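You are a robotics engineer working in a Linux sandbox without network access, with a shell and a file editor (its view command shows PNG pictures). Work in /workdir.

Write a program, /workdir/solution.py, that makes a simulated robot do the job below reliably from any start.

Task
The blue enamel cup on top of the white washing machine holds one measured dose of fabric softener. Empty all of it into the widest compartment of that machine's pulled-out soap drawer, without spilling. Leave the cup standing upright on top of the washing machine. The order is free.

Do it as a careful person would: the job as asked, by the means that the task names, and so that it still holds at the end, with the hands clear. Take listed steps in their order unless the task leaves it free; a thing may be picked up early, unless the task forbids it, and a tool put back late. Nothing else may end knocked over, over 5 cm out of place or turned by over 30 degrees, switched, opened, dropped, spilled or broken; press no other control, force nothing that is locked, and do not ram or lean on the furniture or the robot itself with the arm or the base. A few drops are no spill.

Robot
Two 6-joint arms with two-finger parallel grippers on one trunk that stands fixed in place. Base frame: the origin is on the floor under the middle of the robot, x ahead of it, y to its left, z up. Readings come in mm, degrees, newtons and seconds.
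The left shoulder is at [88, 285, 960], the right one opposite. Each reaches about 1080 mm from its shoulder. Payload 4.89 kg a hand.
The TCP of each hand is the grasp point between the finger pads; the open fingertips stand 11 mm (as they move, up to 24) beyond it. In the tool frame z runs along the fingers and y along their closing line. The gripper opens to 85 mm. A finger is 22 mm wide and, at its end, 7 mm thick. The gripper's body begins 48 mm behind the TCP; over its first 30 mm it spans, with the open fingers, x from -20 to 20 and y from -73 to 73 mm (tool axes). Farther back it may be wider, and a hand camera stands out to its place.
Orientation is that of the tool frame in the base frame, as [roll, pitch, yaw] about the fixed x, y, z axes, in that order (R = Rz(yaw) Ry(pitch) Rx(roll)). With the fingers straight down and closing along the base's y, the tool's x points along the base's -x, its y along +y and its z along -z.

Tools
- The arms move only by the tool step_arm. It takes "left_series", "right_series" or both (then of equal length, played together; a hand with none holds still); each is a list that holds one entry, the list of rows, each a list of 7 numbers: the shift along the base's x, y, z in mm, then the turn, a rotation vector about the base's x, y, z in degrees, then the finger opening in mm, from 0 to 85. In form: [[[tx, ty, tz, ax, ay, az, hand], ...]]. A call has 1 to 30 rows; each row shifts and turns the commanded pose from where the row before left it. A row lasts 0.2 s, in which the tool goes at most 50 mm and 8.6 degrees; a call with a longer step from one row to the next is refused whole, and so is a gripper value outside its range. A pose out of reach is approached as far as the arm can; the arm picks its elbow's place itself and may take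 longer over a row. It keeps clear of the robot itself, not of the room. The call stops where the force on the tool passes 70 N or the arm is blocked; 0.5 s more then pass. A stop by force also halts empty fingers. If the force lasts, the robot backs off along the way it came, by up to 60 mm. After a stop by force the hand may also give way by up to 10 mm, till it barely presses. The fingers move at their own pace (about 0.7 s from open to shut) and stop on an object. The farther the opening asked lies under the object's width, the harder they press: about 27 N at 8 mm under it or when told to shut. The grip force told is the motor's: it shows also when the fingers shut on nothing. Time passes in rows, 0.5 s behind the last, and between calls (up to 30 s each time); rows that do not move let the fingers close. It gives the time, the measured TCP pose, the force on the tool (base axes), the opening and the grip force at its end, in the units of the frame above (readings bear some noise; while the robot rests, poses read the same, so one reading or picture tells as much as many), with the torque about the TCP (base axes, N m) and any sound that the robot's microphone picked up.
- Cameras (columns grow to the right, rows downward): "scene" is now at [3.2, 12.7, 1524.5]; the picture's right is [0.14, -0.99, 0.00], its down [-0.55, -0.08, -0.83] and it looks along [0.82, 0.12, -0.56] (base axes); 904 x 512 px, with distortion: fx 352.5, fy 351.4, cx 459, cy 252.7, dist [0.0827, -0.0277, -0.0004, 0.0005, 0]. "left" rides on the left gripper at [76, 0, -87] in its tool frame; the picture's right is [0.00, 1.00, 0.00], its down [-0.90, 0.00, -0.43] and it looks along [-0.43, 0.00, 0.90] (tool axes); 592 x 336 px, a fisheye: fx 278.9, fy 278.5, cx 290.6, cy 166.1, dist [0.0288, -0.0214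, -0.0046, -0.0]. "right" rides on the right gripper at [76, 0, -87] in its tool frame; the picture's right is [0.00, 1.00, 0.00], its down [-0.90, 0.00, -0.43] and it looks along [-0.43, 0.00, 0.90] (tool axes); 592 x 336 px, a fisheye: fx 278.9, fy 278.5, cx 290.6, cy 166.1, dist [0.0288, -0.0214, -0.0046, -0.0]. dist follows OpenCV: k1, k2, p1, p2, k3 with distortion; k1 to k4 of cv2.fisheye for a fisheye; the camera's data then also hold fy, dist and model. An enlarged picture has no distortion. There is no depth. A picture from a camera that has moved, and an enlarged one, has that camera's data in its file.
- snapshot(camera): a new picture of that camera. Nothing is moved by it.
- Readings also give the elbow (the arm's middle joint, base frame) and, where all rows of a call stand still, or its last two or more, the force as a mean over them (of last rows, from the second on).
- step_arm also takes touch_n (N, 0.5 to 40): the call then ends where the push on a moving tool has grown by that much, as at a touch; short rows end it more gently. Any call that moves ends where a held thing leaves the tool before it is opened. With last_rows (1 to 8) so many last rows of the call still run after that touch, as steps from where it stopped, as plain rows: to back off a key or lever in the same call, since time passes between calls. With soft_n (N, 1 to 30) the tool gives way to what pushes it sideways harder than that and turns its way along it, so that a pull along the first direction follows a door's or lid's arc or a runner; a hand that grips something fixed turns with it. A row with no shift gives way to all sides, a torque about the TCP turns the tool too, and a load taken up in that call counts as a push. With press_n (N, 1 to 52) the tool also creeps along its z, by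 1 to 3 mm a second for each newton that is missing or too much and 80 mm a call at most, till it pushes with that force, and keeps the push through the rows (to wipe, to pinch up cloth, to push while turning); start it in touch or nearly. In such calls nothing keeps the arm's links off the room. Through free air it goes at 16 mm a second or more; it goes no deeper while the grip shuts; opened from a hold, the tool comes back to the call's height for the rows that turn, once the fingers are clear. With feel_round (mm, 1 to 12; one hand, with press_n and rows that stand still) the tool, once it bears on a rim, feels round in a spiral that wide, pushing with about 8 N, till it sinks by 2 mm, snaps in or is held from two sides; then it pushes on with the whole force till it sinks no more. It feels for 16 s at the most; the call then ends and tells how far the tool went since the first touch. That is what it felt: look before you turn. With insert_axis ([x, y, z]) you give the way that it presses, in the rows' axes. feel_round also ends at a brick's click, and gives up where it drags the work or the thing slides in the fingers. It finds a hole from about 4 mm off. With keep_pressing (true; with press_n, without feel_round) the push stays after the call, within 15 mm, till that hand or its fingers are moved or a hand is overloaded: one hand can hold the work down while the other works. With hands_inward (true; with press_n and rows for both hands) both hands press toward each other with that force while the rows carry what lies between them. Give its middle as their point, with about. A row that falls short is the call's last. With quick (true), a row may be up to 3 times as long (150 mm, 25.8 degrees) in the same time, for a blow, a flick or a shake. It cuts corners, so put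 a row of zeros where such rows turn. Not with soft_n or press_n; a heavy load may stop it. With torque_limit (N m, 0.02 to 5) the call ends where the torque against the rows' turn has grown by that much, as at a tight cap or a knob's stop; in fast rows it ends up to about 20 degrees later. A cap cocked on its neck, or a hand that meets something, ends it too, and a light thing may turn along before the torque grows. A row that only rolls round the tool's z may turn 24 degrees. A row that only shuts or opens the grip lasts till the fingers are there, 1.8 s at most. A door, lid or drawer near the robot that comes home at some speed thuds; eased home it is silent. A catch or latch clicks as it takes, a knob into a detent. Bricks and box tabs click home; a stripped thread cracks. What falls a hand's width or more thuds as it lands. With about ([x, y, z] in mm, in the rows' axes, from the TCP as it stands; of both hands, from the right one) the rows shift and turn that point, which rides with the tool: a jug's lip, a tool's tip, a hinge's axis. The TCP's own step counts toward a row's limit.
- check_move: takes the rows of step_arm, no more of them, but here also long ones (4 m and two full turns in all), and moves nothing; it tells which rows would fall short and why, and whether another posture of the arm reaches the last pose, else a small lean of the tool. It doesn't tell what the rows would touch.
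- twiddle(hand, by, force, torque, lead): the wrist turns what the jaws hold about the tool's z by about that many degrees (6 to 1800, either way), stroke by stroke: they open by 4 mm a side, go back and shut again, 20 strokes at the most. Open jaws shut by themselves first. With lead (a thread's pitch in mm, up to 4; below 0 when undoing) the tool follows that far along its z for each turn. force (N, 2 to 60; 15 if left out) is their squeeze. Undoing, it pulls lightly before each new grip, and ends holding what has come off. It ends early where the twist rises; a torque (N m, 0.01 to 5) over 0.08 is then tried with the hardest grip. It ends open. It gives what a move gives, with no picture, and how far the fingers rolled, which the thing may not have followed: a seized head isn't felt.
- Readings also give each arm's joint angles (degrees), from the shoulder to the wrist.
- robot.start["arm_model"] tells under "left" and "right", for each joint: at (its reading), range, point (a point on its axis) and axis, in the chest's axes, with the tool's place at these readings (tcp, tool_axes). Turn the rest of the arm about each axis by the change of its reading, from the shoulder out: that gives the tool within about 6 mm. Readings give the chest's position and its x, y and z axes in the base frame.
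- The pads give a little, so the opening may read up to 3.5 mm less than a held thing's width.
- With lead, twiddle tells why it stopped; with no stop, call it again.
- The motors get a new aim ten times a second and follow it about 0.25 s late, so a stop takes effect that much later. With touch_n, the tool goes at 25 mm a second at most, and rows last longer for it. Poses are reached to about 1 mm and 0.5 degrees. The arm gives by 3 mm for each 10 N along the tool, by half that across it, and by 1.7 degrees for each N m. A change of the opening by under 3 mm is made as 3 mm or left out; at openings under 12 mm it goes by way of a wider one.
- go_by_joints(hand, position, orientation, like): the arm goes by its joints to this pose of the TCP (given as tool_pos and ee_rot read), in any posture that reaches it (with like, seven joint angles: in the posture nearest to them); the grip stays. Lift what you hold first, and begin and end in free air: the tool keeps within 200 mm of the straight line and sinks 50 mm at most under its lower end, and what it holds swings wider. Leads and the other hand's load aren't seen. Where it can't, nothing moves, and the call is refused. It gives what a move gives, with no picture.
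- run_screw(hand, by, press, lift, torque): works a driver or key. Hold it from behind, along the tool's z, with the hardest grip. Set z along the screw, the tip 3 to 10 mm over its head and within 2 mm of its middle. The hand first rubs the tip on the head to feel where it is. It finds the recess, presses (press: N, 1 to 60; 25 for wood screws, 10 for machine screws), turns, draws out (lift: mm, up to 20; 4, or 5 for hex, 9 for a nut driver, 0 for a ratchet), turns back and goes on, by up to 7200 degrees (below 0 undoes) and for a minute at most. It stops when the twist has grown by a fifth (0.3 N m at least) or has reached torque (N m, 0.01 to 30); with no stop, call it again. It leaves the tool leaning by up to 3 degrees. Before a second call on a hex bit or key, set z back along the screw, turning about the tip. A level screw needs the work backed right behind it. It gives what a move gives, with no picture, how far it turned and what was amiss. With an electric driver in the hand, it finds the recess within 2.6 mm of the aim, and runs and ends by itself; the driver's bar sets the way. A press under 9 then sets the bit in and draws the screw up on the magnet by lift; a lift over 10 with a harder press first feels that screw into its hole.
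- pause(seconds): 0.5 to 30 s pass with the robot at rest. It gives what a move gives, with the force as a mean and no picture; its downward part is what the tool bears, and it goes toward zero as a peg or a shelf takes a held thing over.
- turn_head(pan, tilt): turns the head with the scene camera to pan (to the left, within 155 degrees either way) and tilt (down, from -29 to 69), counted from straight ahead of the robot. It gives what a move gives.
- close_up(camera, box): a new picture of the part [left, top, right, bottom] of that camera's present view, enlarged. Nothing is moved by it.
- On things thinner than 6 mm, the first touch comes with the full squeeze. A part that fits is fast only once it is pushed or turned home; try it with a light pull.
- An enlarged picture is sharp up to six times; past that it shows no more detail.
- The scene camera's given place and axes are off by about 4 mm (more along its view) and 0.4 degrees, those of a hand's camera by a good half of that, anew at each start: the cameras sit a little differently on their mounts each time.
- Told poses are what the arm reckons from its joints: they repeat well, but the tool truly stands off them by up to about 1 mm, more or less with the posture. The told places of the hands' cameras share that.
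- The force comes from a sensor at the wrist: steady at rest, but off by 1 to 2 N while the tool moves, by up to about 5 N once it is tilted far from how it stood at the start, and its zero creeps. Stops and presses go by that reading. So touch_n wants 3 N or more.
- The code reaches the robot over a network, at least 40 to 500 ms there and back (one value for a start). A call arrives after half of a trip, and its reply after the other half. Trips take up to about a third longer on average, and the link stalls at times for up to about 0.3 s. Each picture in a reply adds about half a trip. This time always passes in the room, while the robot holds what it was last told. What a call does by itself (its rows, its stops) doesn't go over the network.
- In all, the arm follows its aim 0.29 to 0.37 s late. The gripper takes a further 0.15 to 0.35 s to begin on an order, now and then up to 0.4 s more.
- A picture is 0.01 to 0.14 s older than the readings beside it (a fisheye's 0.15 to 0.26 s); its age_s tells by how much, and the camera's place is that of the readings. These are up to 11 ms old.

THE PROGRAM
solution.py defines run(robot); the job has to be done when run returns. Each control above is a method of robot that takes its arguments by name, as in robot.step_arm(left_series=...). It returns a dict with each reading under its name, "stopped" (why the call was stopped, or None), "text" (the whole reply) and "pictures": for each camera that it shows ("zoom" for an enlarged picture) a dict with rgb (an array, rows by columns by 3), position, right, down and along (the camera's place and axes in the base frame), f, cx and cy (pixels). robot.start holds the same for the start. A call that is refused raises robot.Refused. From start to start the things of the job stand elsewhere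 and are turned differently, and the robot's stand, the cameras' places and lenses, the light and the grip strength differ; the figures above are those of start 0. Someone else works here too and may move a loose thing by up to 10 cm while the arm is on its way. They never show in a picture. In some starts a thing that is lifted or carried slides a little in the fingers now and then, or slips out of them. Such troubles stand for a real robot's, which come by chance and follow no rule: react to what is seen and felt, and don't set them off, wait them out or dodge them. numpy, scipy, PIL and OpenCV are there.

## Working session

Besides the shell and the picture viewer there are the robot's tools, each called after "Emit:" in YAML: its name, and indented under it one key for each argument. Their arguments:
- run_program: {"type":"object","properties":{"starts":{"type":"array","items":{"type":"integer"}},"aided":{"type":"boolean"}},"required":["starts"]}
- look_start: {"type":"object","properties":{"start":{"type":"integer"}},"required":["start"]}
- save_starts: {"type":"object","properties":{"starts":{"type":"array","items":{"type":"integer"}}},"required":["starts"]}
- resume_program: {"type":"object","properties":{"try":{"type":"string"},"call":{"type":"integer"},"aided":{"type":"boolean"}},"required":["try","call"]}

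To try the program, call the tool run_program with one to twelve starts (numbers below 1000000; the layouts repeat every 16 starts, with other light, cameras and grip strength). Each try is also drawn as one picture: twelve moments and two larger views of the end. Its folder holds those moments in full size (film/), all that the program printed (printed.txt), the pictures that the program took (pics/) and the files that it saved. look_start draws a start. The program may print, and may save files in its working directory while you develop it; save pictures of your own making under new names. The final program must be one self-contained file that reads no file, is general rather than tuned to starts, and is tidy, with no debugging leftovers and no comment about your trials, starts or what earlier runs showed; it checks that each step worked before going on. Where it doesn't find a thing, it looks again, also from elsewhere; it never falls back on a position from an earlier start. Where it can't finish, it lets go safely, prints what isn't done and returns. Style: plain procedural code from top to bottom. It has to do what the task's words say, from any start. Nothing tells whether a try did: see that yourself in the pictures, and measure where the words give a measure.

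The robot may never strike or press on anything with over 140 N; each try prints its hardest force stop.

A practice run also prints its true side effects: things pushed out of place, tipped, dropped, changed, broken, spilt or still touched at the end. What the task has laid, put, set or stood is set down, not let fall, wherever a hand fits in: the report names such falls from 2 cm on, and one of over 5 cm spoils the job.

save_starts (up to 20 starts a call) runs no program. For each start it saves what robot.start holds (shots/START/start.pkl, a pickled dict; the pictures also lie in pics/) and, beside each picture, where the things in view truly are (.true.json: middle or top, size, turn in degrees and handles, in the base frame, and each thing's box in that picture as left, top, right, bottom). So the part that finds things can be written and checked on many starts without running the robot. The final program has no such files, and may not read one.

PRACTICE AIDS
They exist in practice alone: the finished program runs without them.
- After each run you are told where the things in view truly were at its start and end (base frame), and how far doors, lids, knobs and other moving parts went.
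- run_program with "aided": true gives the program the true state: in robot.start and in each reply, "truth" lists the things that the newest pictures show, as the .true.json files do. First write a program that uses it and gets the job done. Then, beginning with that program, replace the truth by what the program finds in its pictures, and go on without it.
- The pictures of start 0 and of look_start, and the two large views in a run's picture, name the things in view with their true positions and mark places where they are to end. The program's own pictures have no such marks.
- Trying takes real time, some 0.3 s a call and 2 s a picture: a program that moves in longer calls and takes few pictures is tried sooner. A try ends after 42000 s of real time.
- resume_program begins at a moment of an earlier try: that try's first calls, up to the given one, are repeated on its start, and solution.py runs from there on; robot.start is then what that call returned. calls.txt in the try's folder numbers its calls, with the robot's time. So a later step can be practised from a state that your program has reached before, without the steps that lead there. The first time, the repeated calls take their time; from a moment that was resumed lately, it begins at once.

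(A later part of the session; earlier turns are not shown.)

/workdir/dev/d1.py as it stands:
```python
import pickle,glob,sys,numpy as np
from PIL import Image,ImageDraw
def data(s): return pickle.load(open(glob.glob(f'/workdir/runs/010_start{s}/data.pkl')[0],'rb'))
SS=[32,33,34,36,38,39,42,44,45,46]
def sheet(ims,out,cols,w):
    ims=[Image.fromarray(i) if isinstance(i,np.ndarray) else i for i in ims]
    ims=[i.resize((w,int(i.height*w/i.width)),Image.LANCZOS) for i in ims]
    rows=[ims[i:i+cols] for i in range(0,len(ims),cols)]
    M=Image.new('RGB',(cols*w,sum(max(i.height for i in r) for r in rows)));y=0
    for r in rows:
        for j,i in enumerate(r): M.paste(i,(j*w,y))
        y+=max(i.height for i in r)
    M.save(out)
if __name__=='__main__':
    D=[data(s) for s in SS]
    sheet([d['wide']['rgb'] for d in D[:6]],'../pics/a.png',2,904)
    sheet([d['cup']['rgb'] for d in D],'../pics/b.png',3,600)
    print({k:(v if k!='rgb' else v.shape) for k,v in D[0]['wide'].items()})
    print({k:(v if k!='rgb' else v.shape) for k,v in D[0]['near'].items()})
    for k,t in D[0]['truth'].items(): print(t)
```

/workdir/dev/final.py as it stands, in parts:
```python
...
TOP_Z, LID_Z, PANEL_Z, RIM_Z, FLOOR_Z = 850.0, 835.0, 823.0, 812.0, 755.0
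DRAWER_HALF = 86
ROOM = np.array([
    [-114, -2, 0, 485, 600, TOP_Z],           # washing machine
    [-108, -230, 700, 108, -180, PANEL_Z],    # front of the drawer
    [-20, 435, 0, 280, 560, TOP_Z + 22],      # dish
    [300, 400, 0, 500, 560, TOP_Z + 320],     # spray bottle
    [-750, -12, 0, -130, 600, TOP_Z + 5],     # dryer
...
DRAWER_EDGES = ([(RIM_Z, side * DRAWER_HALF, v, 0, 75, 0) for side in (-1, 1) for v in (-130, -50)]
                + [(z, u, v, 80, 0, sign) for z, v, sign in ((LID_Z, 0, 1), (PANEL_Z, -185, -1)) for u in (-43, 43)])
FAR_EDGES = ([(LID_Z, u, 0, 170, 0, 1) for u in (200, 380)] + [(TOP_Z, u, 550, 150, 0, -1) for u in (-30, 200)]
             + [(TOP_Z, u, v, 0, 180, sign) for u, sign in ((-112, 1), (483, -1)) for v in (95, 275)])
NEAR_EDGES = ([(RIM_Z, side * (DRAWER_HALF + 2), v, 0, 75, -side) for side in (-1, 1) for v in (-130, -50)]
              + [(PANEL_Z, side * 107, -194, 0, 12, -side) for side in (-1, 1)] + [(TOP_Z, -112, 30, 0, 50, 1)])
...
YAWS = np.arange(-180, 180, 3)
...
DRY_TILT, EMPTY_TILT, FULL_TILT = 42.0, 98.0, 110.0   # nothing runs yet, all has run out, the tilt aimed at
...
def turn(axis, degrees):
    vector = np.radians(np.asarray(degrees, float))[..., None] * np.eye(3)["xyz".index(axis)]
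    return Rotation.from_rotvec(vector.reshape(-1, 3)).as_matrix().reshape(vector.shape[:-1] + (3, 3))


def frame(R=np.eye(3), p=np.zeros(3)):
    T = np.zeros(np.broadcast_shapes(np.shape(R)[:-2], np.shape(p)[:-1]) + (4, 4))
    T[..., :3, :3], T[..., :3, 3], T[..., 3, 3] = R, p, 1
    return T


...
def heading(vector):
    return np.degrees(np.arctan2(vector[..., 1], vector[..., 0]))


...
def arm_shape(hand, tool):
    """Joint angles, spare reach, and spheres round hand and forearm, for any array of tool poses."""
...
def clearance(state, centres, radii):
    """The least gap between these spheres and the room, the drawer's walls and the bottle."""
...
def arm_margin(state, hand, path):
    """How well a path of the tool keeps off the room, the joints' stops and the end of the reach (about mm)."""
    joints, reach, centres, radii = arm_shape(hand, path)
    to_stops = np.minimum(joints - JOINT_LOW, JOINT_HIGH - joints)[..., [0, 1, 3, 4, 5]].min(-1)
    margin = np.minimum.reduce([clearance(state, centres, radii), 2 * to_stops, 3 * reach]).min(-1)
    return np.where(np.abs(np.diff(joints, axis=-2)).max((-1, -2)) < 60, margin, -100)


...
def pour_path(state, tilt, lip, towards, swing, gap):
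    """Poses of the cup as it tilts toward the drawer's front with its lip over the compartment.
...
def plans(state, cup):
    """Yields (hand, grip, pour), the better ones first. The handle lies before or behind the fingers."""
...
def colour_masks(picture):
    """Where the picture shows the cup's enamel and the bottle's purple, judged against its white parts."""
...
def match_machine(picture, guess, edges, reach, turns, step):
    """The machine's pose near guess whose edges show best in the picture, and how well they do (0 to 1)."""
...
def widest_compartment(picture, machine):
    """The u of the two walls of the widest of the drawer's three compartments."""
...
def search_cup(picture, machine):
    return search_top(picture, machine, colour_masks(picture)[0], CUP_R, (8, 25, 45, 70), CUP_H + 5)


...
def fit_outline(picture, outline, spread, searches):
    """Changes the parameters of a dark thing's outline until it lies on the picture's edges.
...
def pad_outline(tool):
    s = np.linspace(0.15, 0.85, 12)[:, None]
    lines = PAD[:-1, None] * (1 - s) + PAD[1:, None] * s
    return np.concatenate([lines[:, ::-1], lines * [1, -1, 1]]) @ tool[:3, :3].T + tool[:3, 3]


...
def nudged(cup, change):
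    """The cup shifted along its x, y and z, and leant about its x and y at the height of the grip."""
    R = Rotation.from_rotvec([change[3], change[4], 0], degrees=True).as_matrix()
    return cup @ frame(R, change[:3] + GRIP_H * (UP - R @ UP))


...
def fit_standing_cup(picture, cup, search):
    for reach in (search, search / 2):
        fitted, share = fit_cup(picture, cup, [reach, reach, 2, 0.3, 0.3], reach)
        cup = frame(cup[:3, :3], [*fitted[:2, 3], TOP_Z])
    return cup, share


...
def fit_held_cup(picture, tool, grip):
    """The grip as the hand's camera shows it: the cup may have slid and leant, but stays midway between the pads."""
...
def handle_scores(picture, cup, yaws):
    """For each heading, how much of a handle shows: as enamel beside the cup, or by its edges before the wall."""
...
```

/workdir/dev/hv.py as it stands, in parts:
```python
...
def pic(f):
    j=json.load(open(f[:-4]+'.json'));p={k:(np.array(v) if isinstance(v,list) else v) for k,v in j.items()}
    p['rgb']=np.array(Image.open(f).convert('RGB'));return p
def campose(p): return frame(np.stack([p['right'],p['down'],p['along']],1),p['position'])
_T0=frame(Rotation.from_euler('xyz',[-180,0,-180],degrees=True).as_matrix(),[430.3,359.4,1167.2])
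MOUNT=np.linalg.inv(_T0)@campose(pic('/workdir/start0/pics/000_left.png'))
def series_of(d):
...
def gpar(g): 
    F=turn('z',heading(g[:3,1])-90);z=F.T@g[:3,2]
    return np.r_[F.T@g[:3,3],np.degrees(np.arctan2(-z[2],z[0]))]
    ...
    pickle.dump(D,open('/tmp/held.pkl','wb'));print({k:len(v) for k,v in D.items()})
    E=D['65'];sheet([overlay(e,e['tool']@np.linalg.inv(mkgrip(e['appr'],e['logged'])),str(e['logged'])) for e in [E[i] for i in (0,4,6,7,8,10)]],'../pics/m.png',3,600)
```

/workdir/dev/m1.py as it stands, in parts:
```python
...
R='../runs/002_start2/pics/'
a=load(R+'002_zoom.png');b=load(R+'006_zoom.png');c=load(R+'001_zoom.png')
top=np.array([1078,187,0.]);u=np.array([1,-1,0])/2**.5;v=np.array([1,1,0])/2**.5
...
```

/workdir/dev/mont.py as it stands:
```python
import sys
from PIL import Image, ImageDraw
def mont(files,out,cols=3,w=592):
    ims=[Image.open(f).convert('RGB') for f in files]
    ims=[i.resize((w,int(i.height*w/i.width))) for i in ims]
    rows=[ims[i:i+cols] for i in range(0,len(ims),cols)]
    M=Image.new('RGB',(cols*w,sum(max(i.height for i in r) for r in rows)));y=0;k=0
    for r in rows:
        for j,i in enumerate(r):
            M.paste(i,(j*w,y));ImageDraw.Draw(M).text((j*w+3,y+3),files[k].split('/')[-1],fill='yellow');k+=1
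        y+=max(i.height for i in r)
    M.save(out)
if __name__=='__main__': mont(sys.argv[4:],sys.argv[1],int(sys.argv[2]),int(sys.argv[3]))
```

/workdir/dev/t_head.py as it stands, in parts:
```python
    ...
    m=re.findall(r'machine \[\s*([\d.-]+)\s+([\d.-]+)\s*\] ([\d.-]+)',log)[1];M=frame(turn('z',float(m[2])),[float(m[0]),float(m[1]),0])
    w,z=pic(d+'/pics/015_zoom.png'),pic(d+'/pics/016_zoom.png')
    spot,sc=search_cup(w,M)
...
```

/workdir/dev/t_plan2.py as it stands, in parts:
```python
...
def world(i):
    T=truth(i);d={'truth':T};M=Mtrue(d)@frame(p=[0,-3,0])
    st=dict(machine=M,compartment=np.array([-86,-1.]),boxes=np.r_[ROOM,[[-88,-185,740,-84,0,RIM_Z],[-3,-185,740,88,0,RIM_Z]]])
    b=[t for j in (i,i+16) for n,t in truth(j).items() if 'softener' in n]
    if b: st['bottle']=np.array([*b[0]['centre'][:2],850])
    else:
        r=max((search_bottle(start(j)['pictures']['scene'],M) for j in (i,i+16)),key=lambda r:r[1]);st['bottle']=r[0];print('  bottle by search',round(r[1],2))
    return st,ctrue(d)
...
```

View /workdir/runs/016_start107/film.png

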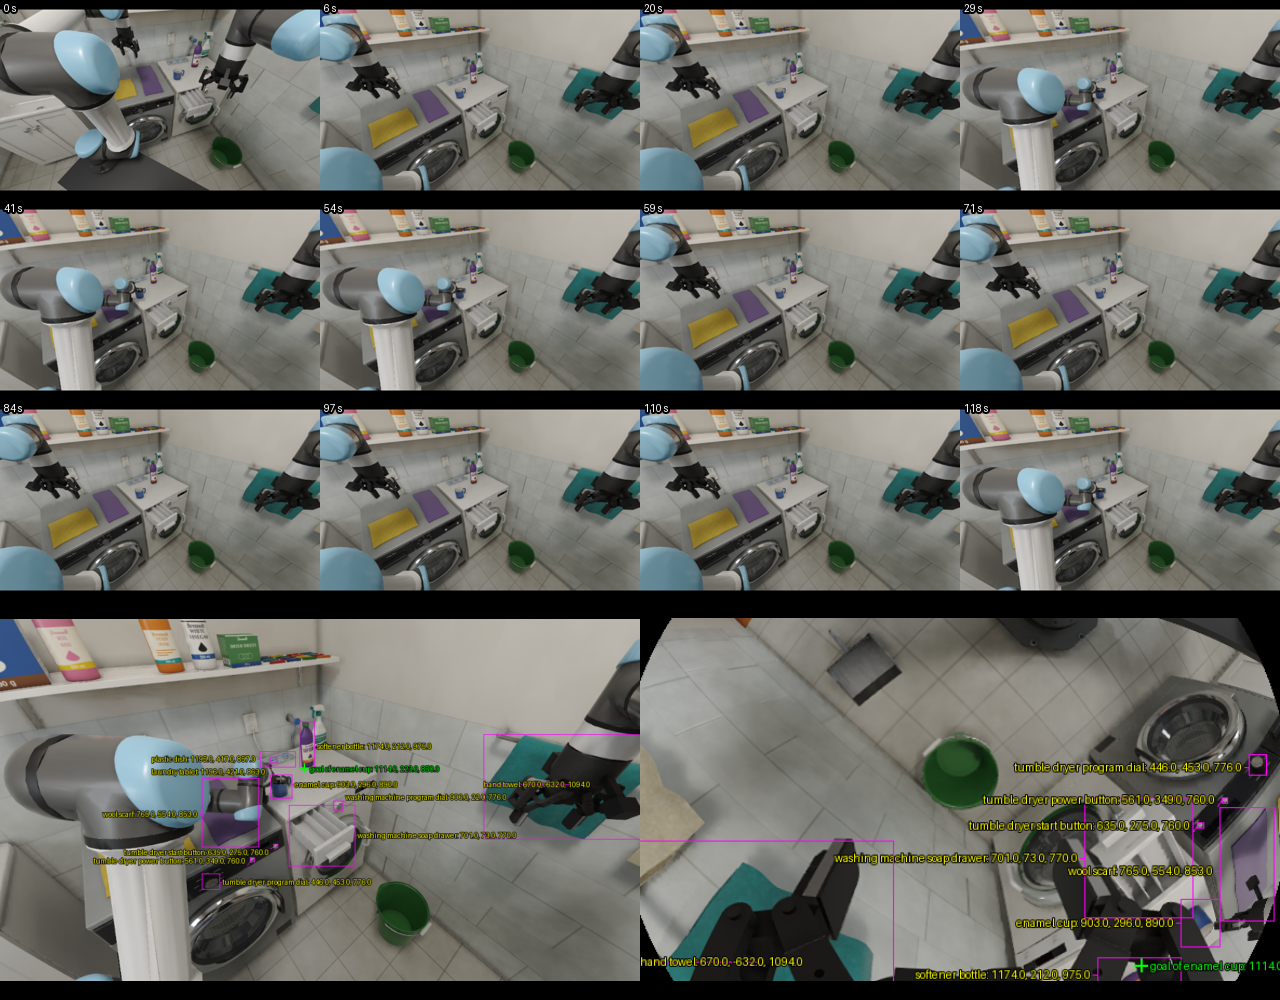

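```bash
cd /workdir/dev; cat > r107.py <<'E'
from hv import *
np.set_printoptions(precision=1,suppress=True,linewidth=200)
d='/workdir/runs/016_start107/pics/'
z=pic(d+'006_zoom.png')
ahead = z["position"] + z["along"] * (TOP_Z - z["position"][2]) / z["along"][2]
m,s=match_machine(z, frame(p=ahead * [1, 1, 0]), DRAWER_EDGES + FAR_EDGES,400, np.arange(-81, 82, 3), 5)
m,s=match_machine(pic(d+'010_zoom.png'),m,DRAWER_EDGES + NEAR_EDGES,30, np.arange(-6, 6.1, 0.5), 1)
print(m[:3,3],s)
spot,sc=search_cup(pic(d+'015_zoom.png'),m);print(spot,sc)
cup,sh=fit_standing_cup(pic(d+'016_zoom.png'),frame(p=spot),10);print(cup[:3,3],sh)
for f in ('020','029','038'):
    p=pic(d+f+'_left.png')
    spot,sc=search_cup(p,m);c,sh=fit_standing_cup(p,frame(p=spot),10)
    print(f,spot,sc,c[:3,3],sh)
p=pic(d+'020_left.png')
mk=colour_masks(p)[0]
Image.fromarray(np.hstack([p['rgb'],np.repeat((mk*255).astype(np.uint8)[...,None],3,2)])).resize((1776,504)).save('../pics/m.png')
E
python r107.py
```

```text
[783.6 156.    0. ] 0.7955898
[873.3 307.3 850. ] 0.77696776
[865.6 298.8 850. ] 0.8020833333333334
020 [901.6 307.  850. ] 0.9831462 [884.6 305.7 850. ] 1.0
029 [894.5 307.1 850. ] 0.96956635 [885.4 306.1 850. ] 1.0
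038 [901.6 307.  850. ] 0.96766186 [886.6 306.7 850. ] 1.0
```

View /workdir/pics/m.png

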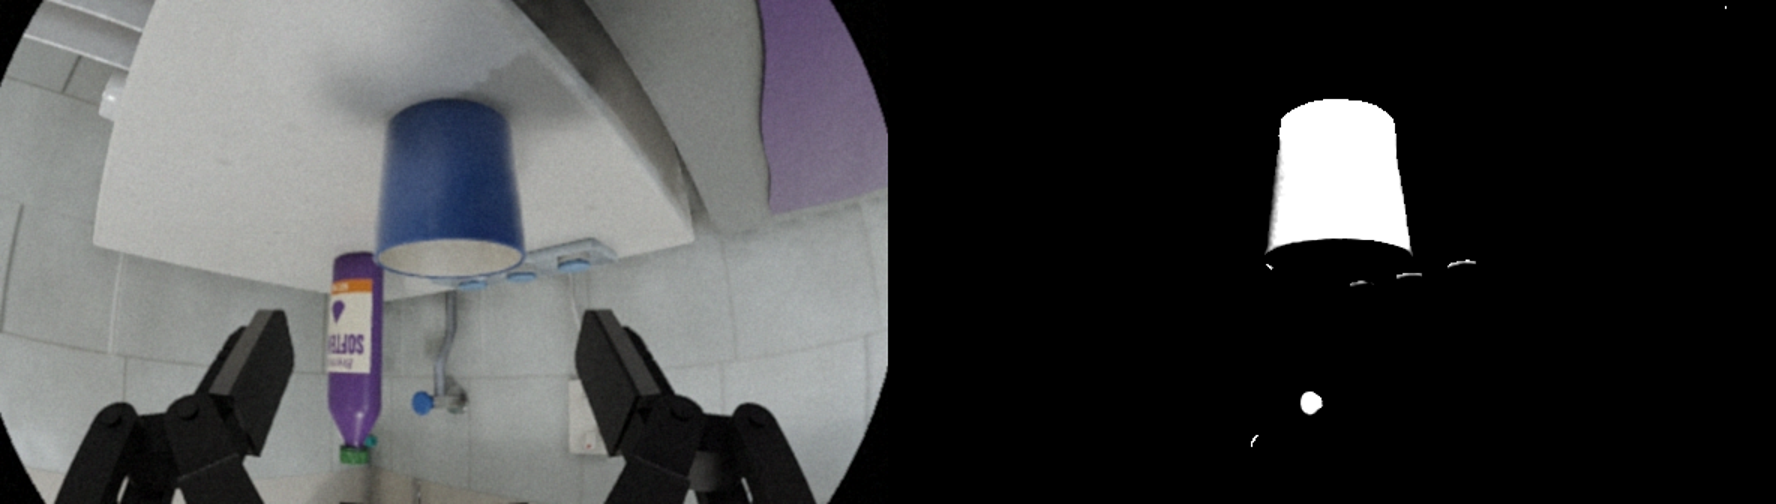

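View /workdir/pics/ends016.png

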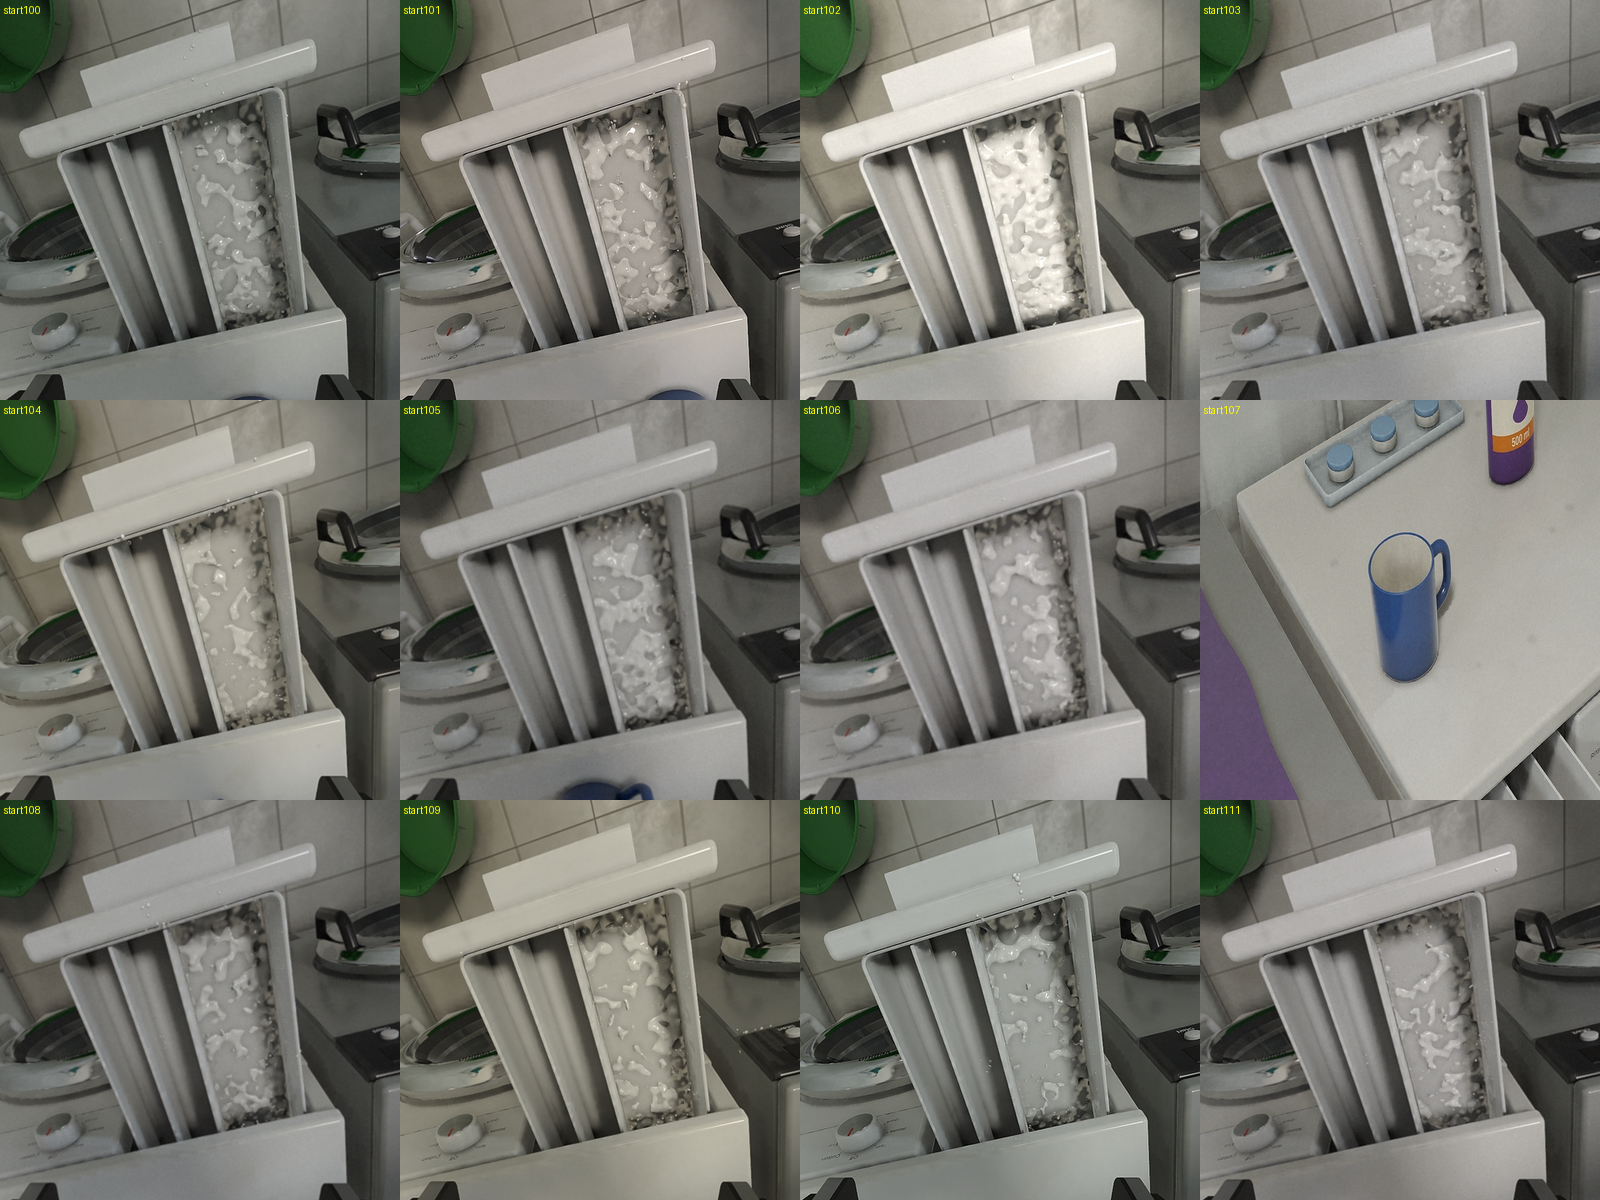

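```bash
cd /workdir/dev; cat > t_off.py <<'E'
from hv import *
np.set_printoptions(precision=1,suppress=True,linewidth=200)
A=[];B=[]
for d in sorted(glob.glob('/workdir/runs/01[456]_start*')):
    fs=sorted(glob.glob(d+'/pics/*.png'));Z=[f for f in fs if 'zoom' in f]
    H=[f for f in fs if ('left' in f or 'right' in f) and '/000_' not in f]
    z=pic(Z[0])
    ahead = z["position"] + z["along"] * (TOP_Z - z["position"][2]) / z["along"][2]
    m0,s0=match_machine(z, frame(p=ahead * [1, 1, 0]), DRAWER_EDGES + FAR_EDGES,400, np.arange(-81, 82, 3), 5)
    def cal(f):
        p=pic(f);T=campose(p)@np.linalg.inv(MOUNT)
        o,sh=fit_outline(p,lambda c:pad_outline(T@frame(p=c)),[5,5,5],[24,16,10,6,4,2.5])
        return dict(p,position=p['position']-T[:3,:3]@o)
    m,s=match_machine(dict(pic(Z[1]),position=cal(H[0])['position']),m0,DRAWER_EDGES + NEAR_EDGES,30, np.arange(-6, 6.1, 0.5), 1)
    spot,sc=search_cup(pic(Z[2]),m)
    cup,sh=fit_standing_cup(pic(Z[3]),frame(p=spot),10)
    p=cal(H[1]);spot2,sc2=search_cup(p,m);c,sh2=fit_standing_cup(p,frame(p=spot2),10)
    off=m[:3,3]-m0[:3,3];e=c[:3,3]-cup[:3,3];A.append(e);B.append(e-off)
    print(d[-12:],'scores %.2f %.2f | %.2f %.2f | %.2f %.2f'%(s0,s,sc,sh,sc2,sh2),'off',off[:2],'err',e[:2],'rest',(e-off)[:2],'coarse',(spot2-c[:3,3])[:2],flush=True)
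for X in (A,B): n=np.linalg.norm(X,axis=1);print(np.mean(X,0),n.mean(),n.max())
E
python t_off.py
```

```text
/014_start59 scores 0.54 0.79 | 0.77 0.85 | 0.98 1.00 off [4.3 5.6] err [6.6 7.3] rest [2.3 1.7] coarse [14.   2.7]
/014_start60 scores 0.43 0.78 | 0.84 0.72 | 0.92 0.88 off [-5.7 -1.4] err [-9.2  1.1] rest [-3.5  2.5] coarse [11.5  3.7]
/014_start61 scores 0.47 0.79 | 0.82 0.92 | 0.98 1.00 off [5.7 7.1] err [7.  3.6] rest [ 1.3 -3.4] coarse [14.4 -2.1]
/014_start62 scores 0.53 0.77 | 0.95 0.81 | 0.87 0.98 off [-4.2 -5.7] err [ 3.7 -8.4] rest [ 7.9 -2.7] coarse [ 5.8 -5.5]
/014_start64 scores 0.50 0.78 | 0.91 0.85 | 0.92 0.89 off [-2.1 -6.4] err [ 5.6 -3.6] rest [7.7 2.7] coarse [ 9.9 -4.8]
/014_start65 scores 0.55 0.79 | 0.85 0.95 | 0.99 0.89 off [-1.4 -4.2] err [-1.5  0.9] rest [-0.1  5.1] coarse [ 9.7 -0.9]
/014_start69 scores 0.45 0.81 | 0.74 0.84 | 0.97 1.00 off [1.4 5.7] err [6.1 7.3] rest [4.7 1.6] coarse [13.3  3.5]
/014_start70 scores 0.49 0.78 | 0.77 0.84 | 0.86 0.96 off [6.4 6.3] err [9.5 8.5] rest [3.1 2.2] coarse [ 9.3 -2.2]
/015_start60 scores 0.44 0.78 | 0.85 0.78 | 0.87 0.90 off [-4.2 -1.4] err [-9.2  0.7] rest [-4.9  2.1] coarse [8.  3.2]
/015_start63 scores 0.53 0.80 | 0.79 0.88 | 0.99 0.83 off [ 2.8 -7.1] err [10.  -5.7] rest [7.1 1.4] coarse [16.5  7.1]
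/015_start65 scores 0.58 0.80 | 0.85 0.90 | 0.99 0.90 off [-3.5 -2.1] err [-1.   0.8] rest [2.6 3. ] coarse [ 9.  -0.4]
/015_start66 scores 0.53 0.84 | 0.82 0.79 | 1.00 0.82 off [  8.5 -11.3] err [ 5.7 -5. ] rest [-2.8  6.3] coarse [  8.4 -12.2]
/015_start67 scores 0.53 0.79 | 0.73 0.94 | 0.94 0.93 off [-6.4  4.9] err [-0.8  4.5] rest [ 5.6 -0.4] coarse [15.2  6.9]
/015_start68 scores 0.49 0.83 | 0.79 0.97 | 0.91 1.00 off [ 10.6 -10.6] err [10.6 -9. ] rest [-0.   1.6] coarse [13.4 -3.2]
/015_start71 scores 0.44 0.79 | 0.89 0.64 | 0.93 0.86 off [-9.9 -4.2] err [-10.2  -5.7] rest [-0.3 -1.5] coarse [  9.4 -12.7]
/015_start73 scores 0.52 0.83 | 0.79 0.80 | 1.00 0.85 off [  7.1 -14.1] err [ 7.  -6.1] rest [-0.  8.] coarse [10.7  5.6]
/015_start74 scores 0.50 0.78 | 0.93 0.81 | 0.96 0.96 off [ 7.1 -4.2] err [ 6.8 -4.2] rest [-0.3  0.1] coarse [10.  -1.8]
/015_start75 scores 0.52 0.78 | 0.79 0.90 | 0.93 0.99 off [ -1.4 -11.3] err [-1.2 -8.9] rest [0.2 2.4] coarse [10.9 -0.3]
/015_start76 scores 0.49 0.84 | 0.91 0.82 | 0.98 0.78 off [ 12.  -10.6] err [14.3  1. ] rest [ 2.3 11.6] coarse [  9.4 -10.4]
/015_start77 scores 0.47 0.79 | 0.81 0.97 | 0.95 1.00 off [-2.8  5.7] err [0.9 2.9] rest [ 3.7 -2.8] coarse [15.6 -1.4]
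016_start100 scores 0.58 0.81 | 0.83 0.84 | 0.98 1.00 off [ 1.4 -5.7] err [ 5.1 -3.3] rest [3.7 2.3] coarse [10.7  0.3]
016_start101 scores 0.53 0.77 | 0.77 0.84 | 0.94 1.00 off [ -2.8 -11.3] err [ 1.2 -6.1] rest [4.  5.2] coarse [12.9  2.2]
016_start102 scores 0.54 0.80 | 0.82 0.85 | 0.93 0.95 off [  2.1 -10.6] err [ 6.5 -9.6] rest [4.4 1. ] coarse [11.4 -3.8]
016_start103 scores 0.52 0.74 | 0.86 0.84 | 0.89 0.71 off [-5.7 -1.4] err [-5.3  2.1] rest [0.4 3.5] coarse [10.3 -1.6]
016_start104 scores 0.52 0.78 | 0.73 0.90 | 0.80 0.97 off [-1.4 -1.4] err [ 3.2 -2.5] rest [ 4.6 -1. ] coarse [3.7 8.5]
016_start105 scores 0.55 0.81 | 0.79 0.83 | 0.97 0.88 off [ 2.1 -0.7] err [8.6 0. ] rest [6.5 0.7] coarse [10.2  7.5]
016_start106 scores 0.48 0.77 | 0.93 0.81 | 0.97 0.94 off [2.9 4.2] err [1.3 2.5] rest [-1.6 -1.7] coarse [12.5 -2.5]
016_start107 scores 0.45 0.80 | 0.77 0.77 | 0.98 1.00 off [19.1 -2.3] err [23.   7.7] rest [ 3.9 10. ] coarse [13.9  1.3]
016_start108 scores 0.53 0.82 | 0.89 0.83 | 0.95 0.88 off [20.5 -3.7] err [17.3  2.5] rest [-3.2  6.2] coarse [6.8 4.3]
016_start109 scores 0.50 0.80 | 0.82 0.91 | 0.99 1.00 off [ 2.8 -8.5] err [  8.  -10.7] rest [ 5.1 -2.2] coarse [13.4 -2. ]
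016_start110 scores 0.54 0.82 | 0.91 0.84 | 0.98 0.99 off [10.6 -5. ] err [11.2  2.4] rest [0.6 7.4] coarse [9.9 4. ]
016_start111 scores 0.52 0.84 | 0.81 0.92 | 1.00 0.82 off [  1.4 -17. ] err [ 6.7 -8.7] rest [5.3 8.2] coarse [9.8 4. ]
[ 4.6 -1.3  0. ] 9.148118579964562 24.202850945845274
[2.2 2.5 0. ] 5.429026332671118 11.790961460114021
```

```bash
cd /workdir/dev; awk '{printf "%s:%s:%s ",$1,$2,$4}' ../runs/016_start106/calls.txt; echo; ls ../runs/016_start106/pics/*_left.png | wc -l; python - <<'E'
import glob
from mont import mont
fs=sorted(glob.glob('../runs/016_start106/pics/*_left.png'))[4:16]
mont(fs,'/workdir/pics/m.png',4,444)
E
```

```text
1:2.1:step_arm 2:4.0:step_arm 3:5.3:turn_head 4:5.4:snapshot 5:5.6:close_up 6:12.5:step_arm 7:12.6:snapshot 8:12.7:close_up 9:19.8:step_arm 10:20.9:turn_head 11:21.0:snapshot 12:21.2:close_up 13:21.5:close_up 14:30.3:check_move 15:36.0:step_arm 16:36.1:snapshot 17:38.7:step_arm 18:38.8:snapshot 19:41.8:step_arm 20:41.9:snapshot 21:43.6:step_arm 22:43.7:snapshot 23:45.7:step_arm 24:45.8:snapshot 25:47.5:step_arm 26:47.6:snapshot 27:51.0:step_arm 28:51.1:snapshot 29:53.1:step_arm 30:55.7:step_arm 31:60.6:step_arm 32:61.7:turn_head 33:61.8:snapshot 34:62.0:close_up 35:62.3:close_up 36:70.7:check_move 37:76.1:step_arm 38:76.2:snapshot 39:84.7:check_move 40:84.8:check_move 41:84.9:check_move 42:84.9:check_move 43:85.0:check_move 44:85.1:check_move 45:85.2:check_move 46:85.3:check_move 47:85.4:check_move 48:85.5:check_move 49:85.6:check_move 50:85.7:check_move 51:85.8:check_move 52:85.9:check_move 53:86.0:check_move 54:86.0:check_move 55:86.2:check_move 56:86.2:check_move 57:94.8:check_move 58:97.1:step_arm 59:97.2:snapshot 60:99.1:step_arm 61:99.2:snapshot 62:102.2:step_arm 63:102.3:snapshot 64:103.8:step_arm 65:103.9:snapshot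 66:105.8:step_arm 67:105.9:snapshot 68:107.5:step_arm 69:107.6:snapshot 70:112.0:step_arm 71:112.1:snapshot 72:118.0:step_arm 73:118.1:snapshot 74:125.5:step_arm 75:125.6:snapshot 76:127.8:pause 77:134.4:step_arm 78:134.5:snapshot 79:139.0:step_arm 80:139.1:snapshot 81:142.4:step_arm 82:142.4:snapshot 83:144.7:step_arm 84:147.3:step_arm 85:147.4:snapshot 86:152.2:step_arm 87:156.3:step_arm 88:156.4:snapshot 89:156.5:close_up 90:160.7:step_arm 
10
```

View /workdir/pics/m.png

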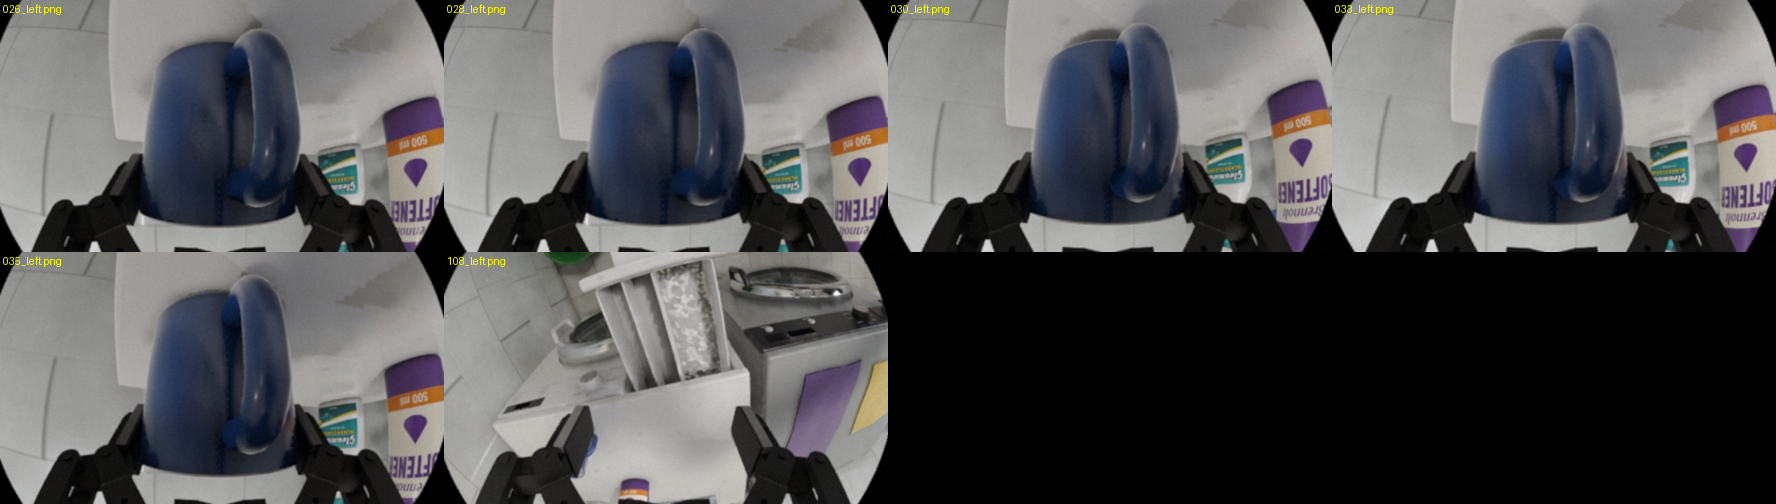

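```bash
cd /workdir/dev; cat > r106.py <<'E'
from hv import *
import time
np.set_printoptions(precision=1,suppress=True,linewidth=200)
d='/workdir/runs/016_start106'
fs=sorted(glob.glob(d+'/pics/*.png'));Z=[f for f in fs if 'zoom' in f]
H=[f for f in fs if ('left' in f or 'right' in f) and '/000_' not in f]
print([f.split('/')[-1] for f in H])
z=pic(Z[0])
ahead = z["position"] + z["along"] * (TOP_Z - z["position"][2]) / z["along"][2]
m0,s0=match_machine(z, frame(p=ahead * [1, 1, 0]), DRAWER_EDGES + FAR_EDGES,400, np.arange(-81, 82, 3), 5)
def cal(f,o=None):
    p=pic(f);T=campose(p)@np.linalg.inv(MOUNT)
    if o is None: o,sh=fit_outline(p,lambda c:pad_outline(T@frame(p=c)),[5,5,5],[24,16,10,6,4,2.5])
    return dict(p,position=p['position']-T[:3,:3]@o),T,o
pz=dict(pic(Z[1]),position=cal(H[0])[0]['position'])
m,s=match_machine(pz,m0,DRAWER_EDGES + NEAR_EDGES,30, np.arange(-6, 6.1, 0.5), 1)
left,right=comp=widest_compartment(pz,m)
walls = [[low - 2, -185, 740, high + 2, 0, RIM_Z] for low, high in ((-DRAWER_HALF, left), (right, DRAWER_HALF))]
state=dict(machine=m,compartment=comp,boxes=np.r_[ROOM,walls],bottle=np.array([1110,158,850.]))
spot,sc=search_cup(pic(Z[2]),m);cup,sh=fit_standing_cup(pic(Z[3]),frame(p=spot),10)
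yaw=YAWS[handle_scores(pic(Z[3]),cup,YAWS).argmax()];cup=frame(turn('z',yaw),cup[:3,3]);print(yaw,cup[:3,3])
P=list(itertools.islice(plans(state,cup),40))
for h,g,p in P: print(h,'%.0f'%heading(g[:3,2]),p,'%.1f'%arm_margin(state,h,pour_path(state,np.linspace(0,FULL_TILT,13),*p)@g),end=' ; ')
print()
h,g,pour=P[0];o=cal(H[2])[2]
for f in H[4:8]:
    p,T,_=cal(f,o);g,s=fit_held_cup(p,T,g)
    path=pour_path(state, np.linspace(0, FULL_TILT - 4, 13), *pour) @ g
    j,r,c,rad=arm_shape(h,path)
    print(f[-12:],gpar(g),'%.2f'%s,'margin %.1f'%arm_margin(state,h,path),'clear',clearance(state,c,rad).min().round(1),'reach',r.min().round(),'J',j.min(0),j.max(0))
E
python r106.py
```

```text
['009_left.png', '021_left.png', '023_left.png', '026_left.png', '028_left.png', '030_left.png', '033_left.png', '035_left.png', '049_right.png', '072_right.png', '074_right.png', '077_right.png', '079_right.png', '081_right.png', '083_right.png', '086_right.png', '089_right.png', '092_right.png', '096_right.png', '098_right.png', '101_right.png', '104_right.png', '108_left.png']
150 [1002.2  -36.2  850. ]
left -170 [-170.  -20.    0.   16.] 24.1 ; left -170 [175. -20.   0.  16.] 29.5 ; left -165 [-165.  -20.    0.   16.] 24.1 ; left -165 [-180.  -20.    0.   16.] 29.5 ; left -175 [-175.  -20.    0.   16.] 24.1 ; left -175 [170. -20.   0.  16.] 29.5 ; left -160 [-160.  -20.    0.   16.] 24.1 ; left -160 [-175.  -20.    0.   16.] 29.5 ; left -170 [160.   0.   0.  16.] 18.1 ; left 180 [-180.  -20.    0.   16.] 24.1 ; left 180 [165. -20.   0.  16.] 29.5 ; left -165 [165.   0.   0.  16.] 18.1 ; left -155 [-155.  -20.    0.   16.] 24.1 ; left -155 [-170.  -20.    0.   16.] 29.5 ; left -175 [155.   0.   0.  16.] 18.1 ; left -160 [170.   0.   0.  16.] 18.1 ; left 180 [150.   0.   0.  16.] 18.1 ; left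 -155 [175.   0.   0.  16.] 18.1 ; right -155 [-170.    0.   90.    6.] 19.2 ; right -160 [-175.    0.   90.    6.] 19.2 ; right -165 [-180.    0.   90.    6.] 19.2 ; right -155 [-170.    0.  135.    6.] 19.2 ; right -160 [-175.    0.  135.    6.] 19.2 ; right -165 [-180.    0.  135.    6.] 19.2 ; right -155 [-155.    0.   90.   -4.] 14.1 ; left 175 [175. -20.   0.  16.] 24.1 ; left 175 [160. -20.   0.  16.] 29.5 ; right -160 [-160.    0.   90.   -4.] 14.1 ; left 170 [170. -20.   0.  16.] 24.1 ; left 170 [155. -20.   0.  16.] 29.5 ; right -165 [-165.    0.   90.   -4.] 14.1 ; left 175 [145.   0.   0.  16.] 18.1 ; left 165 [165. -20.   0.  16.] 24.1 ; left 165 [150. -20.   0.  16.] 29.5 ; left 170 [140.   0.   0.  16.] 18.1 ; left 165 [135.   0.   0.  16.] 18.1 ; right -150 [-165.    0.   90.    6.] 19.2 ; right -170 [175.   0.  90.   6.] 19.2 ; right -150 [-165.    0.  135.    6.] 19.2 ; right -170 [175.   0. 135.   6.] 19.2 ; 
028_left.png [-1.9  0.2 63.3 41.1] 0.52 margin 21.2 clear 44.4 reach 7.0 J [  10.4   36.5   15.1   40.2   64.4 -155.3] [  34.6   68.4   97.   180.8  136.1 -132.4]
030_left.png [-1.5 -0.1 63.7 41.1] 0.61 margin 10.0 clear 43.9 reach 3.0 J [  10.7   36.8   10.4   37.3   65.3 -154.3] [  34.9   70.7   96.4  179.   137.1 -130.7]
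033_left.png [-3.  -0.2 64.4 39.1] 0.61 margin -11.4 clear 45.2 reach -4.0 J [  10.5   36.8    0.    30.2   64.9 -155. ] [  34.6   76.    96.5  175.8  135.8 -130.2]
035_left.png [ 0.6  0.  63.9 41.4] 0.61 margin 18.0 clear 41.8 reach 6.0 J [  10.8   36.9   13.9   39.5   65.3 -154.1] [  34.9   68.9   96.4  179.8  137.3 -130.8]
```

```bash
cd /workdir/dev; cat t_plan2.py | head -40; cat truth.py | head -30
```

```text
from t_all import *
from truth import truth,start
def world(i):
    T=truth(i);d={'truth':T};M=Mtrue(d)@frame(p=[0,-3,0])
    st=dict(machine=M,compartment=np.array([-86,-1.]),boxes=np.r_[ROOM,[[-88,-185,740,-84,0,RIM_Z],[-3,-185,740,88,0,RIM_Z]]])
    b=[t for j in (i,i+16) for n,t in truth(j).items() if 'softener' in n]
    if b: st['bottle']=np.array([*b[0]['centre'][:2],850])
    else:
        r=max((search_bottle(start(j)['pictures']['scene'],M) for j in (i,i+16)),key=lambda r:r[1]);st['bottle']=r[0];print('  bottle by search',round(r[1],2))
    return st,ctrue(d)
if __name__=='__main__':
  for i in range(16):
    st,C=world(i);t=time.process_time()
    P=list(itertools.islice(plans(st,C),1));t=time.process_time()-t
    L=np.linalg.inv(st['machine'])
    if not P: print(i,'NONE');continue
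    h,g,p=P[0]
    path=pour_path(st,np.linspace(0,FULL_TILT,13),*p)
    print(i,'cup',(L@C)[:2,3],'bot',(L@[*st['bottle'],1])[:2],h,'head %.0f appr %.0f aside %.0f'%(heading((C@g)[:3,2]),heading(g[:3,2]),wrap(p[0]-heading(g[:3,2]))),p,'m %.0f %.0f %.0f'%(arm_margin(st,h,grasp_path(h,C@g)),arm_margin(st,h,path@g),cup_margin(st,path)),f'{t:.1f}s',
      'survey %.0f'%arm_margin(st,'left',subdivided([parked('left'),st['machine']@frame(turn('z',75)@turn('y',172),[0,-115,1040])],30,10)))
import pickle,json,glob,numpy as np
def truth(i):
    T={}
    for f in glob.glob(f'/workdir/shots/{i}/pics/*.true.json'):
        for t in json.load(open(f))['things']: T[t['name']]=t
    return T
def start(i): return pickle.load(open(f'/workdir/shots/{i}/start.pkl','rb'))
def cupaxis(c):
    y=np.radians(c['yaw']); return np.array(c['centre'][:2])-19.5*np.array([np.cos(y),np.sin(y)])
```

```bash
cd /workdir/dev; cp final.py final_v3.py; cat > t_plan3.py <<'E'
from t_plan2 import *
import final
def show(i):
    st,C=world(i)
    P=list(itertools.islice(final.plans(st,C),1))
    if not P: print(i,'NONE');return
    h,g,p=P[0]
    path=pour_path(st,np.linspace(0,FULL_TILT-4,13),*p)
    F=frame(turn('z',heading(g[:3,1])-90))
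    ms=[arm_margin(st,h,path@(F@np.linalg.inv(nudged(np.eye(4),np.array([a,0,u,0,l])))@np.linalg.inv(F)@g)) for a,u,l in ((0,0,-8),(0,0,-4),(0,0,0),(0,0,4),(0,0,8),(0,-8,0))]
    print(i,h,'appr %.0f'%heading(g[:3,2]),p,'grasp reach %.0f pour reach %.0f'%(arm_shape(h,C@g)[1],arm_shape(h,path@g)[1].min()),np.round(ms),flush=True)
if __name__=='__main__':
    for i in range(16): show(i)
E
python t_plan3.py
```

```text
  bottle by search 1.0
0 left appr 155 [140. -20.   0.  16.] grasp reach 32 pour reach 12 [ 31.  31.  31.  10. -16.  29.]
  bottle by search 0.9
1 left appr 160 [160. -20.   0.  16.] grasp reach 125 pour reach 10 [ 18.  24.  30.  -3. -34.  23.]
  bottle by search 1.0
2 left appr -155 [-170.  -20.    0.   16.] grasp reach 195 pour reach 95 [31. 31. 31. 31. 31. 31.]
  bottle by search 0.98
3 right appr -165 [-180.    0.   90.    6.] grasp reach 92 pour reach 51 [21. 21. 20. 20. 16. 21.]
  bottle by search 0.99
4 left appr -35 [-65.   0.   0.  16.] grasp reach 170 pour reach 125 [17. 19. 19. 19. 19. 20.]
  bottle by search 0.99
5 left appr 35 [65. 20.  0. 16.] grasp reach 284 pour reach 81 [15. 21. 21. 21. 21. 20.]
  bottle by search 0.98
6 left appr 35 [65. 20.  0. 16.] grasp reach 122 pour reach 30 [16. 21. 21. 21. 21. 20.]
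  bottle by search 1.0
7 left appr -155 [175.   0.   0.  16.] grasp reach 62 pour reach 125 [17. 19. 19. 19. 19. 20.]
  bottle by search 0.96
8 right appr 175 [160.   0.  90.   6.] grasp reach 76 pour reach 51 [21. 21. 20. 20. 16. 21.]
  bottle by search 1.0
9 right appr -155 [-170.    0.   90.    6.] grasp reach 100 pour reach 52 [21. 21. 20. 20. 18. 21.]
  bottle by search 1.0
10 left appr -165 [-165.  -20.    0.   16.] grasp reach 22 pour reach 10 [ 18.  24.  30.  -3. -34.  23.]
  bottle by search 0.98
11 left appr 35 [65. 20.  0. 16.] grasp reach 240 pour reach 75 [ 9. 15. 21. 21. 21. 20.]
  bottle by search 1.0
12 left appr -155 [-155.  -20.    0.   16.] grasp reach 15 pour reach 10 [ 18.  24.  30.  -3. -34.  23.]
  bottle by search 0.99
13 left appr -35 [-65.   0.   0.  16.] grasp reach 52 pour reach 192 [11. 19. 19. 19. 19. 20.]
  bottle by search 0.99
14 left appr 35 [65. 20.  0. 16.] grasp reach 55 pour reach 30 [16. 21. 21. 21. 21. 20.]
  bottle by search 1.0
15 right appr -155 [-170.    0.   90.    6.] grasp reach 48 pour reach 51 [21. 21. 20. 20. 16. 21.]
```

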